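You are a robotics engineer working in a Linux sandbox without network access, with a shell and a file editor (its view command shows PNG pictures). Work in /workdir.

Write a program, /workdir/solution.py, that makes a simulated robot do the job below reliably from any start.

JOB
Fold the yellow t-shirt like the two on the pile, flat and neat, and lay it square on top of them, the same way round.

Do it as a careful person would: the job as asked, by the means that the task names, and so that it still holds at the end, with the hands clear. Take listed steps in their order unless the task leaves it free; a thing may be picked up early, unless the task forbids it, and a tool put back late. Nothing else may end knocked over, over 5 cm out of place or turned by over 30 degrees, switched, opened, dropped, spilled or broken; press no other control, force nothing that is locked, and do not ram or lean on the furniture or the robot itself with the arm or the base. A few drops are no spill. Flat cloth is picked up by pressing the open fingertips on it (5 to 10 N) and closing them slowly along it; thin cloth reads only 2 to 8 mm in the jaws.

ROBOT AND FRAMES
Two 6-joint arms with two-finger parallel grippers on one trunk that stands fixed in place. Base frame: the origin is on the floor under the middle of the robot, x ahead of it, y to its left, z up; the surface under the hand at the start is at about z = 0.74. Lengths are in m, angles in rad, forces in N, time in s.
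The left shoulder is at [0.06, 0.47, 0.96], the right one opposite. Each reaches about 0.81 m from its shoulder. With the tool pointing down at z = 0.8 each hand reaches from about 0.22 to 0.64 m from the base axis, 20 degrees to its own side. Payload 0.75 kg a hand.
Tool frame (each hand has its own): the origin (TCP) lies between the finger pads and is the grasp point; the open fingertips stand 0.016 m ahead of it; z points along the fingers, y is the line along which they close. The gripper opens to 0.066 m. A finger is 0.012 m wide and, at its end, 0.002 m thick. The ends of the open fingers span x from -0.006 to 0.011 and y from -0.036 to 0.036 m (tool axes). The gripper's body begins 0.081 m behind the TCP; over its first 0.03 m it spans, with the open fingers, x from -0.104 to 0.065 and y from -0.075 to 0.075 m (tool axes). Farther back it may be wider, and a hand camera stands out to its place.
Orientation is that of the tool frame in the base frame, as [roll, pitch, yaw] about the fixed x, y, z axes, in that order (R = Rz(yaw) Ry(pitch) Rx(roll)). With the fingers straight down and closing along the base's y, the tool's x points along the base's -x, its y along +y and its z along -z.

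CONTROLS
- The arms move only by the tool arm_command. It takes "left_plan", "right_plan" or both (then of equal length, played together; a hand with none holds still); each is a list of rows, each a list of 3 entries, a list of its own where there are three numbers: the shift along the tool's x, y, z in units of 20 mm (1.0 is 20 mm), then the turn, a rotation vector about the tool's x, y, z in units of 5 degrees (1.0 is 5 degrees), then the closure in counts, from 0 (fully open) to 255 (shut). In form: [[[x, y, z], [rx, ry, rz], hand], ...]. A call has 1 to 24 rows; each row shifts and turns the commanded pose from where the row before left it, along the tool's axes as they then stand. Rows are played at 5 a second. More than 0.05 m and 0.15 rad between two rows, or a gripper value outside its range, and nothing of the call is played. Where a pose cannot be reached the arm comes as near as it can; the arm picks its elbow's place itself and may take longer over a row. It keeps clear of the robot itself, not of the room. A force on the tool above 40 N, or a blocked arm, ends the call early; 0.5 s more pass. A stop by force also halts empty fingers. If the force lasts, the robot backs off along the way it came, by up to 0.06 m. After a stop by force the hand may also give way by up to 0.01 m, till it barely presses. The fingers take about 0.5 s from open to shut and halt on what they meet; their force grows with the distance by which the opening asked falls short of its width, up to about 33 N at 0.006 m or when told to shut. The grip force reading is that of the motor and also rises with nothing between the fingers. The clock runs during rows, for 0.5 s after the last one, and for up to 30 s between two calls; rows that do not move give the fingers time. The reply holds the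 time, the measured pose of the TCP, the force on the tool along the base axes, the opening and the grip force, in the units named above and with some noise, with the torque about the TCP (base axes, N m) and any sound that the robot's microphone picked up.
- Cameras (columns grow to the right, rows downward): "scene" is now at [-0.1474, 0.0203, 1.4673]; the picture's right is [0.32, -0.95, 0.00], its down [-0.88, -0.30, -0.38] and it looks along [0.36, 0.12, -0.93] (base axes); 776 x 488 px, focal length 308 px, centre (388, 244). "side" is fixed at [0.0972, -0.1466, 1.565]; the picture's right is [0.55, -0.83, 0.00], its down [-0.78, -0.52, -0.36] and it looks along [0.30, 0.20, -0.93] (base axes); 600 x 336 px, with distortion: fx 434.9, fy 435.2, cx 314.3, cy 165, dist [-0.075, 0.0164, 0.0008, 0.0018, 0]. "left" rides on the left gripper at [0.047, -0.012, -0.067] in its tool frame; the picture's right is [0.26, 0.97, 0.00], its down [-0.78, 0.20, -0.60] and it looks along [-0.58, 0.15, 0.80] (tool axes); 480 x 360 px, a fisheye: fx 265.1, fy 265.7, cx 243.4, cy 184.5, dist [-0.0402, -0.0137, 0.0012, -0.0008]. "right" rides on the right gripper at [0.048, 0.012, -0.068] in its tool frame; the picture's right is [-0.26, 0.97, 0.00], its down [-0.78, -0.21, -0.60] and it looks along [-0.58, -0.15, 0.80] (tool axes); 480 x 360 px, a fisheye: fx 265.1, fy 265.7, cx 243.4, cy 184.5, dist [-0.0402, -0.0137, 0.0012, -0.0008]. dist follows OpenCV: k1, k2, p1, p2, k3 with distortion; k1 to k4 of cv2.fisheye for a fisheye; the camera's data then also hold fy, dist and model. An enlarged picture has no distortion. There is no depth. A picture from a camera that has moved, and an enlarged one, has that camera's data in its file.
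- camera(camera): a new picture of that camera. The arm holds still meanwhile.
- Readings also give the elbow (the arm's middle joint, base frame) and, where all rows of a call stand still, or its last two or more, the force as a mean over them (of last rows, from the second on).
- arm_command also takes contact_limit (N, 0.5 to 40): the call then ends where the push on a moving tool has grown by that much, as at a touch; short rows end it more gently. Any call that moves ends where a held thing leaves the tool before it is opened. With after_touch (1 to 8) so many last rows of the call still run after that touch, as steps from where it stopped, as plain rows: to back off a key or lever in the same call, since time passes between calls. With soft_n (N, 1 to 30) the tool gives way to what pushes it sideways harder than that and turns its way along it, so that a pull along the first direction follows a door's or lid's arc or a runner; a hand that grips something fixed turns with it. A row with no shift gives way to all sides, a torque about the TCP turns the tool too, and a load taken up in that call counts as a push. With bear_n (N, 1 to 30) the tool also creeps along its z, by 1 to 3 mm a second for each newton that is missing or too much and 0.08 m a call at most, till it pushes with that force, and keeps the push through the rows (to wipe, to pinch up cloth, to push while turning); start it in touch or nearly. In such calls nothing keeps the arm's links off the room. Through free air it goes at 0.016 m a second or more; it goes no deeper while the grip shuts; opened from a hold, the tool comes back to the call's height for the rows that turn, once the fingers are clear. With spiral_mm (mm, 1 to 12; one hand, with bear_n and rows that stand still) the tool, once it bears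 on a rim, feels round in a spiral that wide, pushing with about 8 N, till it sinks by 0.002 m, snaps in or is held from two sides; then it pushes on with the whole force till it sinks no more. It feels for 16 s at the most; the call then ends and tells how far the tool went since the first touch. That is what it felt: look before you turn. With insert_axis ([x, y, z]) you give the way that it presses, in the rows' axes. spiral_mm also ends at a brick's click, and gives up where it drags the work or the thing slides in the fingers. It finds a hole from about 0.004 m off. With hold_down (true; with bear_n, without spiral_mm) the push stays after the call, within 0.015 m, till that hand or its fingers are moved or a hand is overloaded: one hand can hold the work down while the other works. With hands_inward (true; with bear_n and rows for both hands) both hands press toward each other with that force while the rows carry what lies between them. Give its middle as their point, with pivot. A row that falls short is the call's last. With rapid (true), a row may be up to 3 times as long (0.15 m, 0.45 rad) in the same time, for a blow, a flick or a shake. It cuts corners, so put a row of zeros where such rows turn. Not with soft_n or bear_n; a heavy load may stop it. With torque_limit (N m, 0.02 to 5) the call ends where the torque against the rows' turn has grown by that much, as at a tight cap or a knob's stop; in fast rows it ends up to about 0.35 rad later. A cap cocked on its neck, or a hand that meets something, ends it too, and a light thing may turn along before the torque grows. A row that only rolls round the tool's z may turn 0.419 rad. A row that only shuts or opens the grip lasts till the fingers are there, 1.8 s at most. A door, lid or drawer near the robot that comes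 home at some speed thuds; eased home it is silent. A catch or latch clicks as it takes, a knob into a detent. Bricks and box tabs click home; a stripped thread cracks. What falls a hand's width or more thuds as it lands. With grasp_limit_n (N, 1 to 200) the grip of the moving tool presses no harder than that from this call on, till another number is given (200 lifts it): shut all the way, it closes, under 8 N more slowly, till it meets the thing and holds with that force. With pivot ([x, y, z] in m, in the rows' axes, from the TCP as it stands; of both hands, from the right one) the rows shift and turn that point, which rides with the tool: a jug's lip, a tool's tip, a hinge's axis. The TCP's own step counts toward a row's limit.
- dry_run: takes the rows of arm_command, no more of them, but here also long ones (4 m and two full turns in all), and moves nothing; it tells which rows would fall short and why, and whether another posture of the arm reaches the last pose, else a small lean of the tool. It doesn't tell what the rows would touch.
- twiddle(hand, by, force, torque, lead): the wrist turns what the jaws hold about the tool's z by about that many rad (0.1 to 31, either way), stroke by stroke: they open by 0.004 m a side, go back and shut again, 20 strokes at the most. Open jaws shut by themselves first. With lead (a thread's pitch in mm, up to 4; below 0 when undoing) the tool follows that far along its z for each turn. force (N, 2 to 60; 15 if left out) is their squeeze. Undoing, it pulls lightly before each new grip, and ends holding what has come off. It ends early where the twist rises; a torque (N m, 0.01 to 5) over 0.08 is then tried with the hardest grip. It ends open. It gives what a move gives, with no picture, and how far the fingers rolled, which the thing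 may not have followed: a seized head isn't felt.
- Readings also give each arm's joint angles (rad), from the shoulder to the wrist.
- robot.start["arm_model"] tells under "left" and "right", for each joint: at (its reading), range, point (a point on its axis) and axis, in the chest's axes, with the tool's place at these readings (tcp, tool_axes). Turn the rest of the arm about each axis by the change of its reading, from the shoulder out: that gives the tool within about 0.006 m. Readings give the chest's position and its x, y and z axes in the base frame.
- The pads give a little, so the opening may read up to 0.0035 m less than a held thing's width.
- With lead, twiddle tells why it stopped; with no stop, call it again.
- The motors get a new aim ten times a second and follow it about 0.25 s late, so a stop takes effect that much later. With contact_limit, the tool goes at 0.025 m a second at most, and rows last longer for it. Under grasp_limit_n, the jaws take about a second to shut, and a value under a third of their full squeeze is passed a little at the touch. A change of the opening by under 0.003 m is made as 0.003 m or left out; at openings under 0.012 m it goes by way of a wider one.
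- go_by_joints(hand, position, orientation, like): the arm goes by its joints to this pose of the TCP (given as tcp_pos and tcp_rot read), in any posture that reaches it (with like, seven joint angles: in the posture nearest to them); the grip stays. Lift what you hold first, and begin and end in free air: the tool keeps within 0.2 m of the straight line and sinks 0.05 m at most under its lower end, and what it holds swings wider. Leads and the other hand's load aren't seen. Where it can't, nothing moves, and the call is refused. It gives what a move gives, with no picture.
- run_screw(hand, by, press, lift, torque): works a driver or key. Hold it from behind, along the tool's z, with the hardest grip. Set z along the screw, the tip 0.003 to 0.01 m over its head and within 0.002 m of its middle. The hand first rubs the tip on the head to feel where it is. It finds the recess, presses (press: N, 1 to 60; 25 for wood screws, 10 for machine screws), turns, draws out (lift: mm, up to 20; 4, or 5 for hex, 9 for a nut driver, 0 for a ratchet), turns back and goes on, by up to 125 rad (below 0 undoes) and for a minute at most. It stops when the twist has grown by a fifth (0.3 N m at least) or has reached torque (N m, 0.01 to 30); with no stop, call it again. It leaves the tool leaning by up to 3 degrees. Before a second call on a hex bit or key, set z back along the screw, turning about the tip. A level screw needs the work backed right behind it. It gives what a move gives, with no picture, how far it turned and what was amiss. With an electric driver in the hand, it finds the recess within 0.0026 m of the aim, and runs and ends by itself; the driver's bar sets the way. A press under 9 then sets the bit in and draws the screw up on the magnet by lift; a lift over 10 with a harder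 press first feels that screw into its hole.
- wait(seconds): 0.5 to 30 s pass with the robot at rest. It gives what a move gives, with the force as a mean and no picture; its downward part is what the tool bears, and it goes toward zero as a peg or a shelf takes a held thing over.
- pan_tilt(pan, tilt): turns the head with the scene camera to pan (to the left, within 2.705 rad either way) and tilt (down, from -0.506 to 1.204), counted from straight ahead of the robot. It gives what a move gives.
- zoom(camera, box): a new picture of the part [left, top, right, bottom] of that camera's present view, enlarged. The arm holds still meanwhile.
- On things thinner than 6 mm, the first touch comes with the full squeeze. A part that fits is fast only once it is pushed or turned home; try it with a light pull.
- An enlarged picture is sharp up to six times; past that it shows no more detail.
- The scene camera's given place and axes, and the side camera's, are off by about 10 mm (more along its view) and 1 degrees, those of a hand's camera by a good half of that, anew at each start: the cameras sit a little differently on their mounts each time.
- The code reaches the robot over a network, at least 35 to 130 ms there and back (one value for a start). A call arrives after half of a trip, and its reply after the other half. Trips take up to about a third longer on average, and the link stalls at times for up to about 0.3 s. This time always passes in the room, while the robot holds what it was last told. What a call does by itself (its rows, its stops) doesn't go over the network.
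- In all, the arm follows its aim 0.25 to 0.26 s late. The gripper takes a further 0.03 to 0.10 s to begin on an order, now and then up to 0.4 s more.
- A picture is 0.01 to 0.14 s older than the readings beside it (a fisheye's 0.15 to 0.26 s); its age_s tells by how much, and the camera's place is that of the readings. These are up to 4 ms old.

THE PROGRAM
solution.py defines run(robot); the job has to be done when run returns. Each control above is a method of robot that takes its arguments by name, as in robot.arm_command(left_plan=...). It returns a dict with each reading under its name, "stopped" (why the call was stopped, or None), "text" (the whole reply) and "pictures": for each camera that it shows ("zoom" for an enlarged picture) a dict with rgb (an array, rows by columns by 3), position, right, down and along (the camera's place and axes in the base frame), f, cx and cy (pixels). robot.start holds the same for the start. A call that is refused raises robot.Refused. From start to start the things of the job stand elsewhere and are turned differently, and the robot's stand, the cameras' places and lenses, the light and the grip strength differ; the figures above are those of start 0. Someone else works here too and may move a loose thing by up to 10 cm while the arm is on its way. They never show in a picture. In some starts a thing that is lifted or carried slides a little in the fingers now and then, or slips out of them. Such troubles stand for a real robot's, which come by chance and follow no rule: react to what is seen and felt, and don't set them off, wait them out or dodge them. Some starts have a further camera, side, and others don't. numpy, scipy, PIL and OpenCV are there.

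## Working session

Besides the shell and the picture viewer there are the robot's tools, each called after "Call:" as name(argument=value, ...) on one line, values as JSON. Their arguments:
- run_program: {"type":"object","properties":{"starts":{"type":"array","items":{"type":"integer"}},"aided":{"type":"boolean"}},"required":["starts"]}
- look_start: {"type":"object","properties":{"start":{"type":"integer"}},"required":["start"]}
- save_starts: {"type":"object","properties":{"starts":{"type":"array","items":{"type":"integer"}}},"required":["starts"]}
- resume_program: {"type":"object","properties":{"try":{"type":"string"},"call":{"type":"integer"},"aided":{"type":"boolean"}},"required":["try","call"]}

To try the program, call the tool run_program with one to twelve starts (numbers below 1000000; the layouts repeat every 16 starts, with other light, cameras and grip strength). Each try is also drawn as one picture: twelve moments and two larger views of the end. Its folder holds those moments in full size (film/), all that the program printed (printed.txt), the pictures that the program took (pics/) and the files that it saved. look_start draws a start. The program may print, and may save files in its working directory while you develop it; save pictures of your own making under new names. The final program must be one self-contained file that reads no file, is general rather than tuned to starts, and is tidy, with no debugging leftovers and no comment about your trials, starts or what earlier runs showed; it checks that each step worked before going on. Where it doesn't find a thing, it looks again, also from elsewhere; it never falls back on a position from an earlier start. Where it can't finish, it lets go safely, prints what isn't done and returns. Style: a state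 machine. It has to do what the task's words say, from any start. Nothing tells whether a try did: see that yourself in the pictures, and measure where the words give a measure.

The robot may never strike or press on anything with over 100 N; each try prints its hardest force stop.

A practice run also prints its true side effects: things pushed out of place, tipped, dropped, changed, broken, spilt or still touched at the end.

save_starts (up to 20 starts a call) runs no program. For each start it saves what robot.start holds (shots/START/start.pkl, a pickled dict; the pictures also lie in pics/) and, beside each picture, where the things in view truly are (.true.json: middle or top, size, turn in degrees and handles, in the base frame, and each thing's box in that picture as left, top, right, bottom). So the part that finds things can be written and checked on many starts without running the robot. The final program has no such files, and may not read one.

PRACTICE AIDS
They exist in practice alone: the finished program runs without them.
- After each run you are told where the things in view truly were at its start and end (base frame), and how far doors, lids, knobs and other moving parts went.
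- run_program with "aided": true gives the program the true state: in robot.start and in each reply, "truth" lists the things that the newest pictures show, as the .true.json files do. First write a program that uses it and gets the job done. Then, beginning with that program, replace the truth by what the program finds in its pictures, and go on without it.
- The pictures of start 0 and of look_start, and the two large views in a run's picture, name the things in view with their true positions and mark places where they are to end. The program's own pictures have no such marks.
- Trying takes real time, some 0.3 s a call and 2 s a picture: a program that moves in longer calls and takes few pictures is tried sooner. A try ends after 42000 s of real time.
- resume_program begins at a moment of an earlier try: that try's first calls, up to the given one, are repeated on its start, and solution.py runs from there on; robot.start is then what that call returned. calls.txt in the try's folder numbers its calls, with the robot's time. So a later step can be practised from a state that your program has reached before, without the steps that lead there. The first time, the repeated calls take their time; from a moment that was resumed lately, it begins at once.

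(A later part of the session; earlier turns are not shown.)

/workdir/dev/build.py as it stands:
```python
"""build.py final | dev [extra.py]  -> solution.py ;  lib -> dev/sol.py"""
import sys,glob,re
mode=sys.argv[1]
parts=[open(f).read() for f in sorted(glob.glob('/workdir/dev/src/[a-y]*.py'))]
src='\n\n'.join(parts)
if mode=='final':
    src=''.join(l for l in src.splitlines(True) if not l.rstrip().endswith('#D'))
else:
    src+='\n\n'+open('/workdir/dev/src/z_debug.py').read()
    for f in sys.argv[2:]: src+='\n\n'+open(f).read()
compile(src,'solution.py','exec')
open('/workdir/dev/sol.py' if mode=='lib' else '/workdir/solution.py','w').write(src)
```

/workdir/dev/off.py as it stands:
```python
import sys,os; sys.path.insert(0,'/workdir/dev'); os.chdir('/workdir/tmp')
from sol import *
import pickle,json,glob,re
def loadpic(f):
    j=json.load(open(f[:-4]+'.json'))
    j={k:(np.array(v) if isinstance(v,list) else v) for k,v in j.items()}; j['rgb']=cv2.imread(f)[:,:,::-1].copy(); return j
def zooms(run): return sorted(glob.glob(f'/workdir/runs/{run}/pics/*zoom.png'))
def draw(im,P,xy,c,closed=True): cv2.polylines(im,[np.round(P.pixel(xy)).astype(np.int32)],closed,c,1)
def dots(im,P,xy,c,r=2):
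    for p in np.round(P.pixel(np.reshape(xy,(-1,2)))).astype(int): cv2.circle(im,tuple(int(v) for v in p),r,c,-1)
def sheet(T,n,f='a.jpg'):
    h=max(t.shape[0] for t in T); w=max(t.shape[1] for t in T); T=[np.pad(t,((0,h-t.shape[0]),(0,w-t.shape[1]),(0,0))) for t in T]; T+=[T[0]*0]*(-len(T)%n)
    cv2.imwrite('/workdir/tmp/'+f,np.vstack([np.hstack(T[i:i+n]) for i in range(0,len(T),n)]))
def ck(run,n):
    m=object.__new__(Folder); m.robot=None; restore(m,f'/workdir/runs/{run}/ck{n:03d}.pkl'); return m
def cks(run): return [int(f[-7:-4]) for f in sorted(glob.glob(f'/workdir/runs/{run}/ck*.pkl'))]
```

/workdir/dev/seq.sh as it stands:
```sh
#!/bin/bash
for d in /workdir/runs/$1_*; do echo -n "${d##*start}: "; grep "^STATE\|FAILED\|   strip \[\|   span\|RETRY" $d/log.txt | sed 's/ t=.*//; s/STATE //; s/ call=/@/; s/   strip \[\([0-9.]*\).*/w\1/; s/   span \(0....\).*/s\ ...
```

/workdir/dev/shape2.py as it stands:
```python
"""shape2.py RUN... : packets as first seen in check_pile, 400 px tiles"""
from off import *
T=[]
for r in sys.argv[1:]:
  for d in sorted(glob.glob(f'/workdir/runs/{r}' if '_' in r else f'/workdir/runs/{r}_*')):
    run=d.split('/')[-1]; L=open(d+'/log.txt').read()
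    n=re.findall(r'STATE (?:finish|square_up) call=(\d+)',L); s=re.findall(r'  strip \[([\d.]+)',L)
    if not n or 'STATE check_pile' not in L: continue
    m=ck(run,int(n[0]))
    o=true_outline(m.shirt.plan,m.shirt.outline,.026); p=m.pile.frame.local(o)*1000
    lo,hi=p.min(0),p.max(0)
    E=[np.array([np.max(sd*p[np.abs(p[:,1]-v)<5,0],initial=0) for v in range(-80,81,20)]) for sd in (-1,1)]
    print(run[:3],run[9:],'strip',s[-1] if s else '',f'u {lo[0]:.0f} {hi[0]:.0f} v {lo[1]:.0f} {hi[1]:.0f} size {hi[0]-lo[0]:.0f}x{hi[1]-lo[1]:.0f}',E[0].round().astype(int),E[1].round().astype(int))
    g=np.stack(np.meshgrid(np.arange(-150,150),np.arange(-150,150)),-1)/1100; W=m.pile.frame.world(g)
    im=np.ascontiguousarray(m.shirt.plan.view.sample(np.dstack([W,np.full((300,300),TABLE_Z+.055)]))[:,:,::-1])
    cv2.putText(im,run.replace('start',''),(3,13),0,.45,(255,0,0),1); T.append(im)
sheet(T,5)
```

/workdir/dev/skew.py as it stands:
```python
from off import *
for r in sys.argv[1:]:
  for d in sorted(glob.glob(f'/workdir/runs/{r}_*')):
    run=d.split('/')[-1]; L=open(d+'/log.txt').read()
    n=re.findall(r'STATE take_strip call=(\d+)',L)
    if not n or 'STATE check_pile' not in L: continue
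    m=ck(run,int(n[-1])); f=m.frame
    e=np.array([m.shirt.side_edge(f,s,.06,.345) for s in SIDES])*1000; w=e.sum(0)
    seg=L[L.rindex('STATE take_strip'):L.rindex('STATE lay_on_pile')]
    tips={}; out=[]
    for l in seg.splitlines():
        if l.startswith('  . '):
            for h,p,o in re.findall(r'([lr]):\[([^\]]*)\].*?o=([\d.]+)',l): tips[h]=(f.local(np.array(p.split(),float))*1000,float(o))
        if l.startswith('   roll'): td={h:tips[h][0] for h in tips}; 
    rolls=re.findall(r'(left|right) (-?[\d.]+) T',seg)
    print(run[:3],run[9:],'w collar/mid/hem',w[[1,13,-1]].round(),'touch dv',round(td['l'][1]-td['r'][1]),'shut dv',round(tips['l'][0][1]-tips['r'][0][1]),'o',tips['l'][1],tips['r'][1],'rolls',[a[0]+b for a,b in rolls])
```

```bash
cd /workdir/dev/src; sed -n 340,660p f_machine.py
```

```text
        self.let_go({"left": self.spot.u, "right": -self.spot.u})
        self.was_drawn_out = True
        return self.assess

    def hang_by_hem(self):
        """Hangs the shirt from the corners of its hem, so that its top unfolds, and lays it down again."""
        frame = self.frame
        places = [frame.world([side * HEM_GRIP, self.shirt.end_edge(frame, 1, side * HEM_GRIP) - 0.03]) for side in SIDES]
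        self.pinch(self.for_both([crease_grip(place, frame.v, -side * frame.u, 0.9) for place, side in zip(places, SIDES)]))
        self.spot, self.span = hem_spot(self.table, self.pile), self.arms.span() + 0.004
        log("   spot", self.spot.origin, self.spot.v, self.span)  #D
        self.lift(0.1)
        self.carry([(0.2, 0.3), (0.12, 0.42)])
        keep(self.zoom_on(self.spot.world([0, 0.15]), 0.25, 0.25).rgb, "hang")  #D
        self.check_hold()
        self.carry([(-0.02, 0.41), (-0.02, 0.38), (0.035, 0.33), (LENGTH - 0.05, 0.04), (LENGTH - 0.02, 0.015)])
        self.let_go({hand: self.spot.v for hand in HANDS})
        return self.assess

    # ------------------------------------------------------------ states: folding the sides under

    def crease_grips(self, slack, side, collar_hand, hem_hand):
        grips = {}
        for hand, frame, end, station in ((collar_hand, self.collar, -1, 0.06), (hem_hand, self.frame, 1, LENGTH - 0.04)):
            u = side * np.clip(self.shirt.side_edge(frame, side, station, station)[0] - 0.014, 0.055, CREASE)
            place = frame.world([u, self.shirt.end_edge(frame, end, u) - end * 0.023])
            grips[hand] = crease_grip(place, -side * frame.u, -end * frame.v, slack)
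        return grips

    def edge_grips(self, side, collar_hand, hem_hand):
        frame, grips = self.frame, {}
        for hand, end in ((collar_hand, -1), (hem_hand, 1)):
            v = self.shirt.end_edge(frame, end, side * 0.04) - end * 0.035
            place = frame.world([side * (self.shirt.side_edge(frame, side, v, v)[0] - 0.025), v])
            grips[hand] = loose_grip(place, frame.v, -side * frame.u)
        return grips

    def take_lengthwise(self, sides, grips_for, spot_for):
        """Pinches both ends of the side that suits the hands best; tells whether there was a way to do so."""
        options = []
        for side, hands in itertools.product(sides, (HANDS, HANDS[::-1])):
            grips = grips_for(side, *hands)
            postures = choose_postures(grips, self.pile)
            if postures and (grips["left"].meet - grips["right"].meet)[1] > -0.1:
                spot, cost = spot_for(self.table, self.pile, side, *hands)
                log("   option", side, hands[0], f"{cost_of(postures.values()):.2f} {cost:.2f}", spot.origin, spot.v)  #D
                if spot.v @ self.frame.v > 0:
                    options.append((cost_of(postures.values()) + 10 * cost, side, grips, spot))
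        if options:
            _, self.side, grips, self.spot = min(options, key=lambda option: option[0])
            self.pinch(grips)
            turn = Rotation.from_rotvec(UP * wrap(angle_of(self.spot.v) - angle_of(self.frame.v)))
            self.rots = {hand: turn * self.arms.aim[hand].rot for hand in grips}
            self.lookout = self.assess
        return bool(options)

    def hang_by_crease(self):
        """Takes the shirt at both ends of the line along which one side is to be folded under."""
        for slack in (CREASE_SLACK, 1.0, 1.5):
            if self.take_lengthwise(self.open_sides, functools.partial(self.crease_grips, slack), strip_spot):
                return self.stretch_crease
        return self.choose_opening if self.open_sides == SIDES else self.assess

    def stretch_crease(self):
        """Draws the crease out just over the table, then lets the shirt hang from it and draws it taut."""
        self.lift(0.08)
        for self.span in np.linspace(max(self.arms.span(), CREASE_SPAN - 0.054), CREASE_SPAN, 4):
            self.along_crease([(0.04, 0.08)])
            if self.arms.span() < self.span - 0.02 and self.openings < MOST_OPENINGS:
                return self.drop_crease
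        self.along_crease([(0.04, 0.2), TUCK[0]])
        while self.arms.span() > self.span - 0.014 and self.span < LENGTH - 0.02:
            self.span += 0.014
            self.along_crease(TUCK[:1])
        log("   span", self.arms.span(), "asked", self.span)  #D
        return self.tuck_sides

    def drop_crease(self):
        """Lets go of a crease that is taut too soon: a hand holds a hidden pleat, so the shirt is to be spread anew."""
        self.span, self.openings = self.arms.span() - 0.01, self.openings + 1
        self.along_crease([(0.01, 0.05), (-0.02, 0.02)])
        self.let_go_crease()
        if self.open_sides != SIDES:
            return self.assess
        self.look()
        self.ends = self.shirt.widest_points(self.spot)
        return self.hang_by_ends

    def tuck_sides(self):
        """Lays the far side down, the body over it, and the held side under the body."""
        self.along_crease([(u, height + TUCK_EXTRA) for u, height in TUCK[1:TUCK_TURN]]
                          + [(u + TUCK_EXTRA, height) for u, height in TUCK[TUCK_TURN:]], 0.18)
        self.lookout, self.tucks = self.check_strip, self.tucks + 1
        self.let_go_crease()
        return self.check_strip

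    def check_strip(self):
        """Measures the strip; a crooked one is tucked anew."""
        self.see_pile(self.look(0.008))
        box = Box(self.shirt.outline, self.spot.v)
        self.frame = Frame(box.frame.world([0.0, box.frame.local(box.outline)[:, 1].min()]), box.frame.v)
        self.width, length = box.size
        edges = np.array([self.shirt.side_edge(self.frame, side, 0.06, LENGTH - 0.04) for side in SIDES])
        log("   strip", box.size, self.frame.origin, self.frame.v, "ends", *[f"{self.shirt.end_edge(self.frame, e, 0.0):.3f}" for e in (-1, 1)])  #D
        for edge in edges: log("   edge", (1000 * edge[::3]).round())  #D
        collar = self.shirt.collar(self.frame); log("   strip collar", collar.score, self.frame.local(collar.frame.origin), "print", self.frame.local(self.shirt.print_centre))  #D
        if length < LENGTH - 0.05 or self.width > 2 * HALF_WIDTH - 0.05 or not self.shirt.shows_print:
            self.lookout = self.assess
            return self.assess
        bumps = max(from_line(edge).max() for edge in edges)
        off_middle = abs(self.frame.local(self.shirt.print_centre)[0] - PRINT_OFFSET)
        log(f"   bumps {bumps:.3f} off middle {off_middle:.3f}")  #D
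        taper = np.ptp(edges.sum(0)); log(f"   taper {taper:.3f}")  #D
        is_good = (STRIP_WIDTHS[0] < self.width < STRIP_WIDTHS[1] and np.ptp(edges.sum(0)) < 0.035
                   and bumps < 0.015 and off_middle < 0.025)
        is_good = is_good and self.tucks >= globals().get("FORCE_TUCKS", 0)  #D
        if not is_good and self.tucks < MOST_TUCKS:
            return self.hang_by_edge
        return self.fetch_pile if np.linalg.norm(self.shift) > 0.01 and self.pushes < MOST_PUSHES else self.take_strip

    def hang_by_edge(self):
        """Takes a crooked strip at both ends of one long edge; where it cannot, the strip stays as it is."""
        if self.take_lengthwise(SIDES, self.edge_grips, unfolding_spot):
            return self.unfold_side
        self.tucks = MOST_TUCKS
        return self.check_strip

    def unfold_side(self):
        """Lets the strip hang from its edge, so that the other side falls open, and lays it down so."""
        self.span = self.arms.span() + 0.03
        self.lift(0.08)
        self.along_crease([(-0.04, 0.22), UNFOLD[0]])
        self.along_crease(UNFOLD[1:], 0.18)
        self.let_go_crease()
        return self.check_side

    def check_side(self):
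        """Sees whether that side lies open, with a straight edge and the collar in its place."""
        self.see_pile(self.look())
        side, frame = -self.side, Box(self.shirt.outline, self.spot.v).frame
        hem = self.shirt.end_edge(frame, 1, 0.0)
        edge = self.shirt.side_edge(frame, side, hem - 0.16, hem - 0.04)
        self.frame = Frame(frame.world([side * (np.median(edge) - HALF_WIDTH), hem - LENGTH]), frame.v)
        self.collar, score = self.shirt.collar(self.frame)
        log("   side", (1000 * edge).round(), "collar", score, self.frame.local(self.collar.origin), "area", self.shirt.area)  #D
        if score > 0.005 and self.shirt.shows_print and np.ptp(edge) < 0.025:
            self.open_sides = [side]
            return self.hang_by_crease
        return self.assess

    # ------------------------------------------------------------ states: stacking

    def fetch_pile(self):
        """Slides the pile to where both hands reach over it."""
        self.home = self.home or self.pile.frame
        self.push_pile(Frame(self.pile.frame.origin + self.shift, self.pile.frame.v))
        return self.check_strip

    def take_strip(self):
        """Takes the strip by both sides at half its length."""
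        frame, grips = self.frame, {}
        for hand, side in sides_for(frame.v).items():
            edge = self.shirt.side_edge(frame, side, HALF_LENGTH - 0.01, HALF_LENGTH + 0.01).mean()
            grips[hand] = fold_grip(frame.world([side * (edge - 0.023), HALF_LENGTH]), frame.v, -side * frame.u)
        self.pinch(grips)
        self.span = np.linalg.norm(grips["left"].meet - grips["right"].meet) + 0.012
        toe_in = -np.r_[frame.v, 0.0] * np.interp(self.width, *TOE_IN)
        self.rots = {hand: Rotation.from_rotvec(side * toe_in) * self.arms.aim[hand].rot
                     for hand, side in sides_for(frame.v).items()}
        return self.lay_on_pile

    def lay_on_pile(self):
        """Lifts the strip, so that it hangs folded in half, and lays it on the pile, collar first."""
        self.lookout = self.assess
        self.hold_fold(self.frame, [(HALF_LENGTH, 0.15), (HALF_LENGTH, 0.27)])
        keep(self.zoom_on(self.frame.world([0, .2]), 0.14, 0.17).rgb, "packet")  #D
        seen = self.pile_in(self.zoom_on_table())
        if seen and np.abs(seen.size - self.pile.size).max() < 0.01 and seen.frame.v @ self.pile.frame.v > 0.8:
            log("   pile again", seen.frame.origin - self.pile.frame.origin)  #D
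            if np.linalg.norm(seen.frame.origin - self.pile.frame.origin) > 0.015:
                self.pile = seen
        pile, path = self.pile.frame, [(v, PILE_HEIGHT + height) for v, height in STACK]
        self.hold_fold(pile, path[:STACK_TOUCH])
        keep(self.zoom_on(pile.origin, 0.16, 0.15).rgb, "over"); dump("over", (self.zoom_on(pile.origin, 0.18, 0.1).picture, {h: tuple(self.arms.measured(h)) for h in HANDS}))  #D
        self.check_hold()
        try:
            self.hold_fold(pile, path[STACK_TOUCH:], 0.15, self.arms.height("left") - self.arms.height("right"))
        except StepFailed:
            if min(map(self.arms.height, HANDS)) > PILE_HEIGHT + 0.07:
                raise
        keep(self.zoom_on(pile.origin, 0.15, 0.06).rgb, "laid")  #D
        self.lookout = self.check_pile
        self.let_go({hand: side * pile.u for hand, side in sides_for(pile.v).items()}, sweep=0.045, opening=0.03)
        return self.flatten

    def flatten(self):
        """Pats down the ridge that the two grips have left along the fold."""
        self.see_packet(); dump("unpatted", self.shirt.plan.view.picture)  #D
        frame, hand = self.pile.frame, nearer_hand(self.pile.frame.origin)
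        side = sides_for(frame.v)[hand]
        self.park(set(HANDS) - {hand})
        rot = tool_rotation(angle_of(-side * frame.u), STEEPEST_PITCH)
        pats = [[Waypoint(at(frame.world([side * u, RIDGE]), PILE_HEIGHT + height), rot) for height in (0.07, 0.009, 0.009, 0.07)]
                for u in (0.06, -0.06, -0.025, 0.025)]
        self.arms.move({hand: [Waypoint(pats[0][0].tip + 0.05 * UP, rot)]})
        self.arms.move({hand: sum(pats, [])}, 0.12)
        return self.check_pile

    def check_pile(self):
        """Measures the folded shirt against the pile."""
        packet, pile = self.see_packet(), self.pile
        low, high = extent_of(packet.outline, pile.frame) - extent_of(pile.outline, pile.frame)
        sticking_out = -depth_in(packet.corners(), packet.outline).min()
        log("   result size", high - low, "low", low, "high", high, "turn", np.degrees(wrap(angle_of(packet.frame.v) - angle_of(pile.frame.v))).round(), f"out {sticking_out:.3f}")  #D
        log_packet(self)  #D
        self.is_stacked, self.undone = True, None
        if np.abs([low, high, high - low]).max() > SIZE_TOLERANCE:
            self.undone = "the folded shirt does not lie square on the pile"
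        if sticking_out > STICKING_TOLERANCE or not self.shirt.shows_print:
            self.undone = "the shirt on the pile is not folded neatly"
        return self.finish

    def finish(self):
        """Takes the hands away, once the pile stands where it stood."""
        self.lookout = self.finish
        if self.home:
            self.pushes = 0
            return self.return_pile
        self.park()
        return None

    def return_pile(self):
        """Slides the pile back, and again while it is seen beside its place."""
        home, self.home = self.home, None
        self.push_pile(home)
        if self.is_stacked:
            self.pile.frame = self.see_packet().frame
        else:
            self.see_pile(self.look())
        across, along = np.abs(self.pile.frame.local(home.origin))
        log("   home", self.pile.frame.local(home.origin), np.degrees(wrap(angle_of(home.v) - angle_of(self.pile.frame.v))))  #D
        if across > max(0.025, along) and self.pushes < MOST_PUSHES:
            self.home = home
            return self.return_pile
        if np.hypot(across, along) > 0.05:
            self.undone = self.undone or "the pile is not back in its place"
        return self.finish

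    # ------------------------------------------------------------ states: when a step has failed

    def draw_in(self):
        """Lifts the shirt with one hand, by an end that this hand reaches well."""
        options = []
        for end, hand in itertools.product(self.shirt.outline[::8], HANDS):
            grip = edge_grip(end, self.shirt.way_out(end), 0.022)
            for posture in postures_for(hand, grip, self.pile)[:1]:
                options.append((posture.cost - 15 * np.linalg.norm(end - self.shirt.centre), hand, grip))
        if not options:
            raise GiveUp("the shirt lies beyond the reach of both hands, so it is not folded")
        _, hand, grip = min(options, key=lambda option: option[0])
        self.lookout = self.assess
        self.pinch({hand: grip})
        self.lift(0.15, [hand])
        return self.recover

    def recover(self):
        """Lays down slack what hangs from the hands, drawn out over the table; one hand, unless they stand abreast."""
        hanging = [hand for hand in HANDS if self.arms.holds(hand) and self.arms.height(hand) > 0.1]
        if not hanging or not self.pile:
            return self.release
        self.spot = opening_spot(self.table, self.pile, SLEEVE_SPAN)
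        ahead, abreast, _ = self.arms.aim["left"].tip - self.arms.aim["right"].tip
        if len(hanging) == 2 and abreast > abs(ahead):
            self.span = self.arms.span() - 0.04
            self.carry([(-0.27, 0.32), (-0.22, 0.2), (-0.06, 0.025)])
        else:
            holder = max(hanging, key=lambda hand: self.arms.aim[hand].tip[0])
            self.park(set(HANDS) - {holder})
            for span, place in ((-0.15, (-0.1, 0.36)), (SLEEVE_SPAN, (-0.06, 0.025))):
                self.span = span
                self.carry([place], [holder])
        return self.release

    def release(self):
        """Opens both hands, takes them away, and looks again unless too much has failed."""
        for hand, side in zip(HANDS, SIDES):
            tip = self.arms.aim[hand].tip + [0.0, 0.025 * side, 0.03]
            with contextlib.suppress(StepFailed):
                self.arms.move({hand: [Waypoint(None, None, 0.032), Waypoint(tip), Waypoint(at(tip, max(tip[2] - TABLE_Z, 0.15)))]})
        for hand in HANDS:
            self.arms.go_by_joints(hand, PARKED[hand])
        if self.failures >= MOST_FAILURES:
            return self.finish
        return self.lookout if self.table is not None else self.survey

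    def run(self):
        state = self.survey
        state = getattr(self, 'first', state)  #D
        while state and self.failures < MOST_FAILURES + 3:
            try:
                checkpoint(self, state)  #D
                state = state()
            except GiveUp as reason:
                self.undone, state = str(reason), self.finish
            except (StepFailed, self.robot.Refused) as failure:
                log("   FAILED", failure)  #D
                print(f"{state.__name__} failed: {failure}")
                self.failures += 1
                if isinstance(failure, NotFound):
                    self.table = None
                if isinstance(failure, OutOfReach) and self.failures < MOST_FAILURES:
                    state = self.draw_in
                else:
                    state = self.release if state == self.recover else self.recover
        print(f"Not done: {self.undone}." if self.undone else "The shirt lies folded on the pile.")


def run(robot):
    Folder(robot).run()
```

```bash
cd /workdir/dev; python3 build.py lib x_par.py; python3 shape2.py 074; python3 skew.py 074; ./seq.sh 074 2>/dev/null || (cd ..; dev/seq.sh 074)
```

```text
074 189 strip 0.153 u -84 100 v -101 110 size 184x210 [80 80 79 80 81 82 83 84 83] [ 98 100  99  95  91  87  81  75  73]
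074 191 strip 0.168 u -102 86 v -99 107 size 188x205 [ 84 102 101  97  91  86  86  87  83] [85 86 81 81 82 82 82 82 86]
074 192 strip 0.171 u -91 96 v -99 112 size 187x212 [90 90 91 90 85 80 78 78 75] [76 83 94 96 95 94 90 90 88]
074 193 strip 0.16 u -89 81 v -94 113 size 170x207 [86 89 86 87 86 81 81 80 75] [76 81 81 79 73 75 80 77 78]
074 194 strip 0.163 u -100 84 v -85 114 size 184x199 [58 99 99 95 93 88 86 90 89] [68 76 82 84 82 82 79 77 76]
074 195 strip 0.148 u -92 85 v -101 112 size 177x213 [84 84 88 92 90 86 82 79 79] [69 77 85 84 82 76 73 71 70]
074 196 strip 0.159 u -99 77 v -95 104 size 176x199 [92 98 99 98 94 90 90 92 90] [75 77 75 74 72 72 73 71 73]
074 197 strip 0.153 u -94 97 v -99 107 size 191x206 [91 93 94 88 87 86 86 84 81] [87 97 97 95 93 88 84 81 78]
074 198 strip 0.154 u -77 92 v -89 116 size 169x205 [69 70 72 74 74 74 74 75 76] [89 91 92 88 85 82 80 78 76]
074 199 strip 0.174 u -102 107 v -103 103 size 209x206 [ 89 102  99  95  92  92  95  92  92] [ 80  97 103 107 106 101  95  91  83]
074 189 w collar/mid/hem [151. 151. 153.] touch dv -1 shut dv -1 o 6.4 5.4 rolls ['l0.3', 'r-0.3', 'r-3.6']
074 191 w collar/mid/hem [159. 168. 164.] touch dv 2 shut dv 0 o 6.8 6.8 rolls ['l-0.3', 'r0.1']
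074 192 w collar/mid/hem [159. 164. 175.] touch dv 2 shut dv 2 o 6.3 5.9 rolls ['l0.3', 'r-0.3', 'r-3.6', 'r2.6']
074 193 w collar/mid/hem [158. 157. 157.] touch dv 0 shut dv -1 o 6.5 5.3 rolls ['l0.2', 'r-0.4', 'r-3.4']
074 194 w collar/mid/hem [164. 161. 158.] touch dv -1 shut dv 2 o 6.2 6.2 rolls ['l0.2', 'r-0.1', 'r-3.2']
074 195 w collar/mid/hem [139. 143. 151.] touch dv 3 shut dv 0 o 6.5 6.1 rolls ['l-0.3', 'r0.3']
074 196 w collar/mid/hem [155. 160. 148.] touch dv -2 shut dv 1 o 6.1 6.4 rolls ['l-0.3', 'r0.0', 'r-3.3']
074 197 w collar/mid/hem [149. 148. 155.] touch dv 0 shut dv -3 o 7.0 5.3 rolls ['l0.3', 'r0.3', 'r-3.3']
074 198 w collar/mid/hem [146. 149. 155.] touch dv -2 shut dv -4 o 7.2 6.7 rolls ['l-0.1', 'r0.4']
074 199 w collar/mid/hem [171. 172. 153.] touch dv 2 shut dv -1 o 6.2 5.1 rolls ['l0.4', 'r-0.3', 'r-3.9', 'r2.3', 'r-6.6']
188: assess@8 open_heap@12 spread@18 s0.387 lay_open@26 assess@28 hang_by_crease@32 stretch_crease@38 s0.347 check_strip@49 w0.157 fetch_pile@53 check_strip@56 w0.157 take_strip@60 R['right'] R['left'] 
189: assess@8 open_heap@12 spread@18 s0.390 lay_open@26 assess@28 hang_by_crease@32 stretch_crease@38 s0.346 check_strip@49 w0.153 take_strip@53 R['right'] lay_on_pile@63 flatten@73 check_pile@80 
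190: assess@8 open_heap@12 draw_off_pile@12 assess@21 open_heap@25 spread@31 s0.389 lay_open@39 assess@41 hang_by_crease@45 stretch_crease@51 drop_crease@54 hang_by_ends@59 spread@66 s0.390 lay_open@74 assess@76 hang_by_crease@80 stretch_crease@86 drop_crease@88 hang_by_ends@93 spread@99 s0.393 lay_open@106 assess@108 hang_by_crease@112 
191: assess@8 open_heap@12 spread@18 s0.387 lay_open@26 assess@28 hang_by_crease@32 stretch_crease@38 s0.347 check_strip@49 w0.168 take_strip@53 lay_on_pile@59 flatten@69 check_pile@78 
192: assess@8 open_heap@12 draw_off_pile@12 assess@20 open_heap@24 spread@31 s0.389 lay_open@39 assess@41 hang_by_crease@45 stretch_crease@51 s0.351 check_strip@62 w0.171 take_strip@66 R['right'] lay_on_pile@82 flatten@92 check_pile@101 
193: assess@8 open_heap@12 spread@19 s0.385 lay_open@27 assess@29 hang_by_crease@33 stretch_crease@39 s0.346 check_strip@50 w0.16 fetch_pile@54 check_strip@57 w0.16 take_strip@61 R['right'] lay_on_pile@71 flatten@81 check_pile@90 return_pile@93 
194: assess@8 open_heap@12 spread@18 s0.387 lay_open@26 assess@28 hang_by_crease@32 stretch_crease@38 s0.349 check_strip@49 w0.163 take_strip@53 R['right'] lay_on_pile@65 flatten@75 check_pile@82 
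195: assess@8 open_heap@12 spread@18 s0.386 lay_open@26 assess@28 hang_by_crease@32 stretch_crease@38 s0.349 check_strip@49 w0.148 take_strip@53 lay_on_pile@59 flatten@69 check_pile@76 
196: assess@8 open_heap@12 spread@18 s0.387 lay_open@26 assess@28 hang_by_crease@32 stretch_crease@38 s0.335 check_strip@48 w0.159 take_strip@52 R['right'] lay_on_pile@64 flatten@74 check_pile@81 
197: assess@8 open_heap@12 spread@18 s0.389 lay_open@26 assess@28 hang_by_crease@32 stretch_crease@38 s0.338 check_strip@48 w0.153 fetch_pile@52 check_strip@55 w0.153 take_strip@59 R['right'] lay_on_pile@70 flatten@80 check_pile@87 return_pile@90 
198: assess@8 open_heap@12 spread@18 s0.386 lay_open@26 assess@28 hang_by_crease@32 stretch_crease@38 s0.345 check_strip@49 w0.154 take_strip@53 lay_on_pile@59 flatten@69 check_pile@78 
199: assess@10 open_heap@14 spread@20 s0.386 lay_open@28 assess@30 hang_by_crease@34 R['right'] stretch_crease@46 s0.318 check_strip@55 w0.174 fetch_pile@59 check_strip@62 w0.174 take_strip@66 R['right'] lay_on_pile@88 flatten@98 check_pile@107 return_pile@110 
```

```bash
cd /workdir; cat runs/074_start190/log.txt | grep -v "^  \." | cut -c1-220 | head -120
```

```text
STATE survey call=0 t=0.0 real=0
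   pile ends [29.957 33.753 38.213 34.416] [0.895 0.892 1.475 0.738]
   camera 4 [ 0.003  0.    -0.005 -0.009  0.005  0.009  0.002  0.001 -0.002 -0.001] cost 0.9 worst 0.8 mm
STATE assess call=8 t=8.5 real=26
   pile ends [28.452 32.221 36.806 33.037] [0.882 0.9   1.457 0.762]
   pile ends [27.461 32.895 38.112 32.679] [0.773 0.875 1.587 0.765]
   hem 0.41 area 0.030 print False frame [0.421 0.268] [-0.112 -0.994]
STATE choose_opening call=12 t=11.6 real=41
   upper 0.33
STATE open_heap call=12 t=11.6 real=42
STATE draw_off_pile call=12 t=11.6 real=42
   pinch left meet [0.408 0.062] place [0.402 0.061] cost 0.24 fingers [ 0.082 -0.559 -0.825] y [ 0.989  0.145 -0.   ]
   roll left 0.2 T[0.09, 0.27, -0.23]
   depth left 0.0097 0.0097
   TEXT ['time_s: 20.6', 'stops so far: 1, the hardest at 44 N', 'stopped in row 6 (left hand): the force on the tool passed its limit at 44 N (the readings are from after the stop); the commanded pose is now the measure
STATE assess call=21 t=25.4 real=389
   pile ends [28.649 31.677 36.691 33.663] [0.839 0.853 1.475 0.833]
   pile ends [28.125 32.699 37.719 33.146] [0.775 0.845 1.626 0.754]
   hem 0.44 area 0.032 print False frame [ 0.691 -0.103] [-0.934  0.357]
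STATE choose_opening call=25 t=28.1 real=401
   upper 0.34
STATE open_heap call=25 t=28.1 real=402
   pinch left meet [0.397 0.153] place [0.392 0.152] cost 0.26 fingers [ 0.104 -0.555 -0.825] y [ 0.983  0.185 -0.   ] right meet [ 0.472 -0.048] place [ 0.478 -0.049] cost 0.40 fingers [ 0.018  0.295 -0.955] y [-0.998  
   roll left 0.0 T[0.24, 0.16, -0.11] right -0.4 T[-0.21, 0.18, 0.06]
   depth left 0.0064 0.0064
   depth right 0.0110 0.0116
STATE spread call=31 t=38.4 real=711
   spot [0.52 0.15] [1. 0.]
   span 0.3891323555103519 0.39
STATE lay_open call=39 t=46.4 real=992
STATE assess call=41 t=52.5 real=1170
   pile ends [28.734 31.61  36.59  33.714] [0.844 0.883 1.463 0.81 ]
   pile ends [27.863 32.226 37.385 33.022] [0.793 0.831 1.614 0.762]
   hem 0.98 area 0.077 print True frame [0.709 0.143] [-1.    0.01]
   collar 0.0089 at [0.012 0.127] [-1.    0.01]
STATE hang_by_crease call=45 t=55.8 real=1185
   option 1 left 0.82 0.00 [0.65 0.11] [-1.  0.]
   pinch left meet [0.548 0.054] place [0.549 0.06 ] cost 0.28 fingers [ 0.386 -0.052 -0.921] y [ 0.135  0.991 -0.   ] right meet [0.346 0.069] place [0.345 0.075] cost 0.53 fingers [ 0.561  0.065 -0.825] y [-0.115  0.99
   roll left -0.3 T[0.18, 0.19, 0.12] right 0.4 T[-0.11, 0.11, -0.2]
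   depth left 0.0110 0.0116
   depth right 0.0110 0.0121
STATE stretch_crease call=51 t=67.0 real=1467
STATE drop_crease call=54 t=70.1 real=1621
STATE hang_by_ends call=59 t=77.3 real=1776
   pinch left meet [0.444 0.266] place [0.442 0.286] cost 0.24 fingers [ 0.302 -0.073 -0.951] y [-0.06   0.994 -0.095] right meet [0.526 0.02 ] place [0.533 0.001] cost 0.39 fingers [ 0.499  0.277 -0.821] y [-0.377  0.92
   roll left -6.0 T[0.18, 0.26, 0.15] right -5.3 T[-0.09, 0.21, -0.1]
   depth left 0.0110 0.0110
   depth right 0.0110 0.0110
   TEXT ['time_s: 86.0', 'stops so far: 2, the hardest at 47 N', 'stopped in row 5 (left hand): the force on the tool passed its limit at 47 N (the readings are from after the stop); the commanded pose is now the measure
STATE spread call=66 t=87.9 real=1987
   spot [0.52 0.15] [1. 0.]
   span 0.39067510042940357 0.39
STATE lay_open call=74 t=96.8 real=2241
STATE assess call=76 t=103.0 real=2377
   pile ends [28.734 31.61  36.59  33.714] [0.921 0.871 1.436 0.772]
   pile ends [28.038 32.399 37.38  33.019] [0.772 0.847 1.595 0.786]
   hem 0.97 area 0.081 print True frame [0.704 0.139] [-1.     0.018]
   collar 0.0085 at [0.007 0.121] [-1.     0.018]
STATE hang_by_crease call=80 t=106.3 real=2390
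   option 1 left 0.79 0.00 [0.65 0.11] [-1.  0.]
   pinch left meet [0.55  0.057] place [0.551 0.063] cost 0.25 fingers [ 0.385 -0.056 -0.921] y [0.143 0.99  0.   ] right meet [0.341 0.068] place [0.341 0.074] cost 0.54 fingers [ 0.561  0.06  -0.825] y [-0.107  0.994  
   roll left 0.1 T[0.15, 0.27, 0.09] right 0.3 T[-0.08, 0.06, -0.1]
   depth left 0.0110 0.0110
   depth right 0.0110 0.0119
STATE stretch_crease call=86 t=116.8 real=2539
STATE drop_crease call=88 t=118.9 real=2598
STATE hang_by_ends call=93 t=126.2 real=2825
   pinch left meet [0.474 0.287] place [0.474 0.307] cost 0.19 fingers [ 0.295 -0.097 -0.951] y [ 0.021  0.995 -0.095] right meet [0.525 0.009] place [ 0.527 -0.011] cost 0.45 fingers [ 0.547  0.163 -0.821] y [-0.168  0.
   roll left -5.7 T[0.04, 0.26, 0.09] right -4.8 T[-0.13, 0.15, -0.15]
   depth left 0.0110 0.0110
   depth right 0.0110 0.0110
STATE spread call=99 t=136.2 real=2980
   spot [0.52 0.15] [1. 0.]
   span 0.39331844573843666 0.39
STATE lay_open call=106 t=144.1 real=3162
STATE assess call=108 t=150.3 real=3274
   pile ends [28.627 31.691 36.672 33.608] [0.875 0.917 1.372 0.837]
   pile ends [27.933 32.5   37.724 33.157] [0.773 0.844 1.62  0.763]
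   hem 0.92 area 0.076 print True frame [0.712 0.155] [-0.999 -0.053]
   collar 0.0078 at [0.008 0.139] [-0.999 -0.053]
STATE hang_by_crease call=112 t=153.8 real=3287
Traceback (most recent call last):
  File "solution.py", line 1779, in run
    try: Folder(Counted(robot)).run()
         ~~~~~~~~~~~~~~~~~~~~~~~~~~^^
  File "solution.py", line 1653, in run
    checkpoint(self, state)  #D
    ~~~~~~~~~~^^^^^^^^^^^^^
  File "solution.py", line 1776, in checkpoint
    if t>LIMIT and state.__name__ in ('open_heap','hang_by_ends','hang_by_hem','hang_by_crease') or t>LIMIT+70: raise KeyboardInterrupt
                                                                                                                ^^^^^^^^^^^^^^^^^^^^^^^
KeyboardInterrupt
```

View /workdir/tmp/a.jpg

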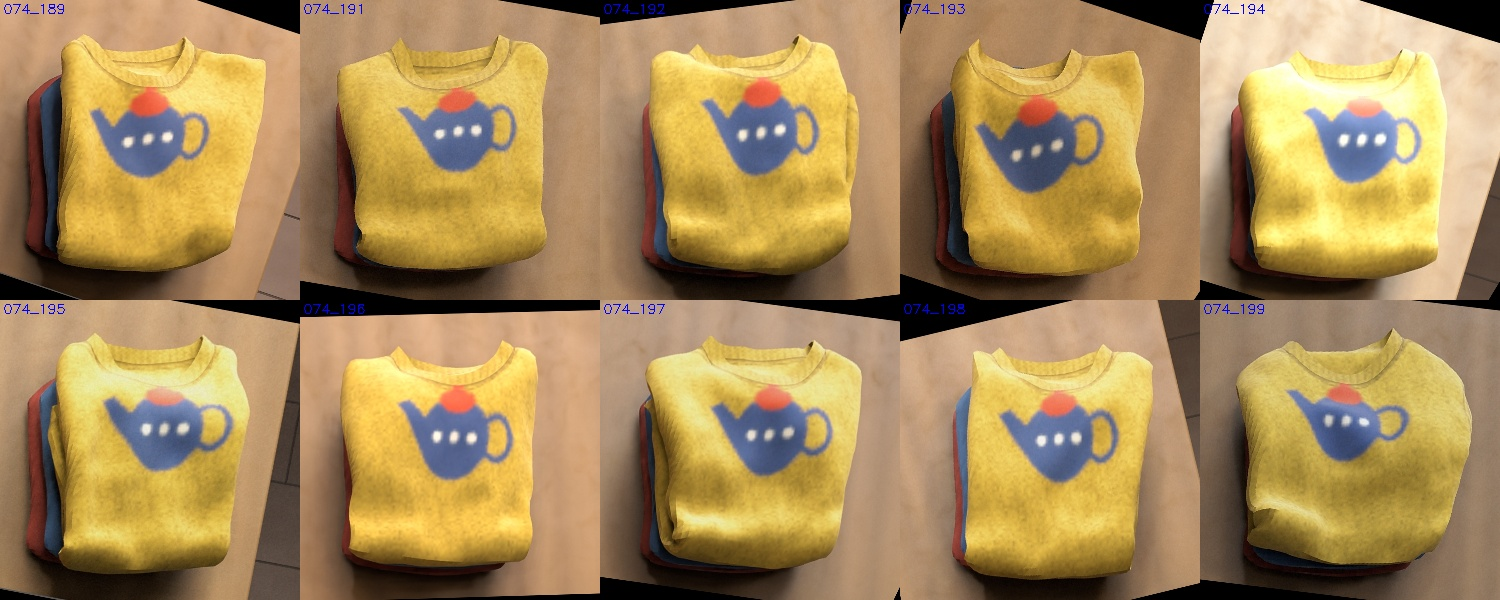

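```bash
cd /workdir; ls runs/074_start190/ | head -40; grep -n "" runs/074_start190/log.txt | sed -n '/STATE hang_by_crease call=45/,/STATE hang_by_ends call=59/p' | cut -c1-230; grep -n "" runs/074_start190/log.txt | sed -n '/STATE hang_by_crease call=80/,/STATE hang_by_ends call=93/p' | cut -c1-230
```

```text
calls.txt
ck000.pkl
ck008.pkl
ck012.pkl
ck021.pkl
ck025.pkl
ck031.pkl
ck039.pkl
ck041.pkl
ck045.pkl
ck051.pkl
ck054.pkl
ck059.pkl
ck066.pkl
ck074.pkl
ck076.pkl
ck080.pkl
ck086.pkl
ck088.pkl
ck093.pkl
ck099.pkl
ck106.pkl
ck108.pkl
ck112.pkl
film
film.png
log.txt
mont0.jpg
pics
printed.txt
solution.py
v00_assess.jpg
v01_assess.jpg
v02_hang.jpg
v03_assess.jpg
v04_drop_crease.jpg
v05_hang.jpg
v06_assess.jpg
v07_drop_crease.jpg
v08_hang.jpg
64:STATE hang_by_crease call=45 t=55.8 real=1185
65:   option 1 left 0.82 0.00 [0.65 0.11] [-1.  0.]
66:   pinch left meet [0.548 0.054] place [0.549 0.06 ] cost 0.28 fingers [ 0.386 -0.052 -0.921] y [ 0.135  0.991 -0.   ] right meet [0.346 0.069] place [0.345 0.075] cost 0.53 fingers [ 0.561  0.065 -0.825] y [-0.115  0.993  0.  
67:  . t=60.9 real=1197 n=16 l:[0.549 0.064 0.79 ] lag[0 3 5] F[-2  2  3] o=42.5 r:[0.347 0.073 0.787] lag[ 2 -1  2] F[ -4 -14   2] o=42.5
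68:  . t=62.3 real=1229 n=3 l:[0.549 0.062 0.751] lag[0 4 4] F[-6  7  6] o=42.5 r:[0.348 0.075 0.751] lag[ 3 -1  4] F[ -4 -14   5] o=42.5
69:  . t=63.2 real=1273 n=1 l:[0.55  0.062 0.749] lag[1 4 7] F[-11  10   8] o=42.5 r:[0.348 0.075 0.748] lag[4 0 6] F[ -4 -14   6] o=42.5
70:  . t=64.0 real=1318 n=1 l:[0.551 0.06  0.748] lag[ 3  2 10] F[-11  11   9] o=42.5 r:[0.348 0.077 0.747] lag[4 1 9] F[ -5 -13   7] o=42.2
71:   roll left -0.3 T[0.18, 0.19, 0.12] right 0.4 T[-0.11, 0.11, -0.2]
72:   depth left 0.0110 0.0116
73:   depth right 0.0110 0.0121
74:  . t=67.0 real=1467 n=9 l:[0.544 0.059 0.751] lag[ -3   7 -19] F[ 2 -1 -6] o=4.3 r:[0.345 0.068 0.758] lag[  0  -2 -12] F[ 7 18 -8] o=2.9
75:STATE stretch_crease call=51 t=67.0 real=1467
76:  . t=68.0 real=1529 n=2 l:[0.544 0.059 0.801] lag[ -3   7 -19] F[ 1 -2 -6] o=4.3 r:[0.344 0.067 0.806] lag[  0  -3 -14] F[ 3  9 -6] o=2.9
77:  . t=69.2 real=1584 n=1 l:[0.571 0.067 0.82 ] lag[-7 -3  0] F[-11   7   2] o=4.3 r:[0.315 0.065 0.809] lag[  9  -5 -11] F[ 7 18 -6] o=2.9
78:  . t=70.1 real=1621 n=1 l:[0.575 0.062 0.818] lag[-12  -8  -2] F[-20  15   0] o=4.3 r:[0.314 0.063 0.809] lag[ 16  -7 -11] F[ 8 18 -6] o=2.9
79:STATE drop_crease call=54 t=70.1 real=1621
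80:  . t=71.3 real=1676 n=3 l:[0.562 0.13  0.752] lag[-5  0 -8] F[ 12 -11  -2] o=4.3 r:[0.323 0.128 0.763] lag[ 7 -2  3] F[ -4 -20   3] o=2.9
81:  . t=73.2 real=1748 n=6 l:[0.576 0.116 0.82 ] lag[ -5   7 -20] F[ 1 -1 -6] o=22.3 r:[0.304 0.105 0.824] lag[  1  -4 -16] F[ 2  7 -5] o=22.1
82:  . t=77.3 real=1772 n=17 l:[0.236 0.498 1.007] lag[-4 -2 -3] F[ 1  0 -5] o=32.4 r:[ 0.237 -0.497  1.007] lag[-3  3 -3] F[-3  2 -5] o=31.9
83:STATE hang_by_ends call=59 t=77.3 real=1776
114:STATE hang_by_crease call=80 t=106.3 real=2390
115:   option 1 left 0.79 0.00 [0.65 0.11] [-1.  0.]
116:   pinch left meet [0.55  0.057] place [0.551 0.063] cost 0.25 fingers [ 0.385 -0.056 -0.921] y [0.143 0.99  0.   ] right meet [0.341 0.068] place [0.341 0.074] cost 0.54 fingers [ 0.561  0.06  -0.825] y [-0.107  0.994  0.   ]
117:  . t=111.2 real=2399 n=16 l:[0.546 0.068 0.784] lag[-4  5 -1] F[-11  11   2] o=42.5 r:[0.34  0.069 0.79 ] lag[ 0 -5  5] F[ -4 -10   5] o=41.8
118:  . t=112.6 real=2417 n=3 l:[0.553 0.062 0.749] lag[-1  2  2] F[-12  11   4] o=42.2 r:[0.342 0.074 0.751] lag[ 1 -4  4] F[ -4 -13   5] o=41.8
119:  . t=113.5 real=2443 n=1 l:[0.554 0.061 0.747] lag[0 1 5] F[-12  10   8] o=42.2 r:[0.342 0.074 0.748] lag[ 1 -3  6] F[ -4 -14   7] o=41.8
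120:  . t=114.3 real=2469 n=1 l:[0.556 0.059 0.747] lag[2 0 9] F[-8  9  9] o=42.5 r:[0.343 0.076 0.748] lag[ 2 -2 10] F[ -5 -13   8] o=41.8
121:   roll left 0.1 T[0.15, 0.27, 0.09] right 0.3 T[-0.08, 0.06, -0.1]
122:   depth left 0.0110 0.0110
123:   depth right 0.0110 0.0119
124:  . t=116.8 real=2539 n=9 l:[0.55  0.06  0.751] lag[ -3   6 -19] F[ 8 -8 -6] o=5.5 r:[0.342 0.067 0.758] lag[  0  -4 -12] F[ 6 17 -8] o=3.4
125:STATE stretch_crease call=86 t=116.8 real=2539
126:  . t=118.0 real=2570 n=2 l:[0.549 0.061 0.799] lag[ -4   7 -21] F[ 6 -7 -7] o=5.5 r:[0.341 0.065 0.805] lag[ -1  -7 -15] F[ 1  6 -6] o=3.4
127:  . t=118.9 real=2598 n=1 l:[0.568 0.065 0.816] lag[-9 -5 -4] F[-20  15   0] o=5.5 r:[0.32  0.061 0.81 ] lag[ 13  -9 -10] F[ 8 17 -5] o=3.4
128:STATE drop_crease call=88 t=118.9 real=2598
129:  . t=120.2 real=2683 n=3 l:[0.557 0.127 0.752] lag[-4 -3 -8] F[ 12 -12  -3] o=5.5 r:[0.328 0.124 0.765] lag[ 6 -6  5] F[ -5 -19   4] o=3.4
130:  . t=122.1 real=2789 n=6 l:[0.571 0.116 0.821] lag[ -4   7 -19] F[ 1 -2 -6] o=22.3 r:[0.311 0.101 0.824] lag[  2  -9 -16] F[ 3  7 -6] o=22.3
131:  . t=126.2 real=2821 n=17 l:[0.239 0.5   1.005] lag[-1  0 -5] F[ 1 -1 -5] o=32.4 r:[ 0.239 -0.502  1.005] lag[-1 -2 -5] F[-3  3 -5] o=32.4
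132:STATE hang_by_ends call=93 t=126.2 real=2825
```

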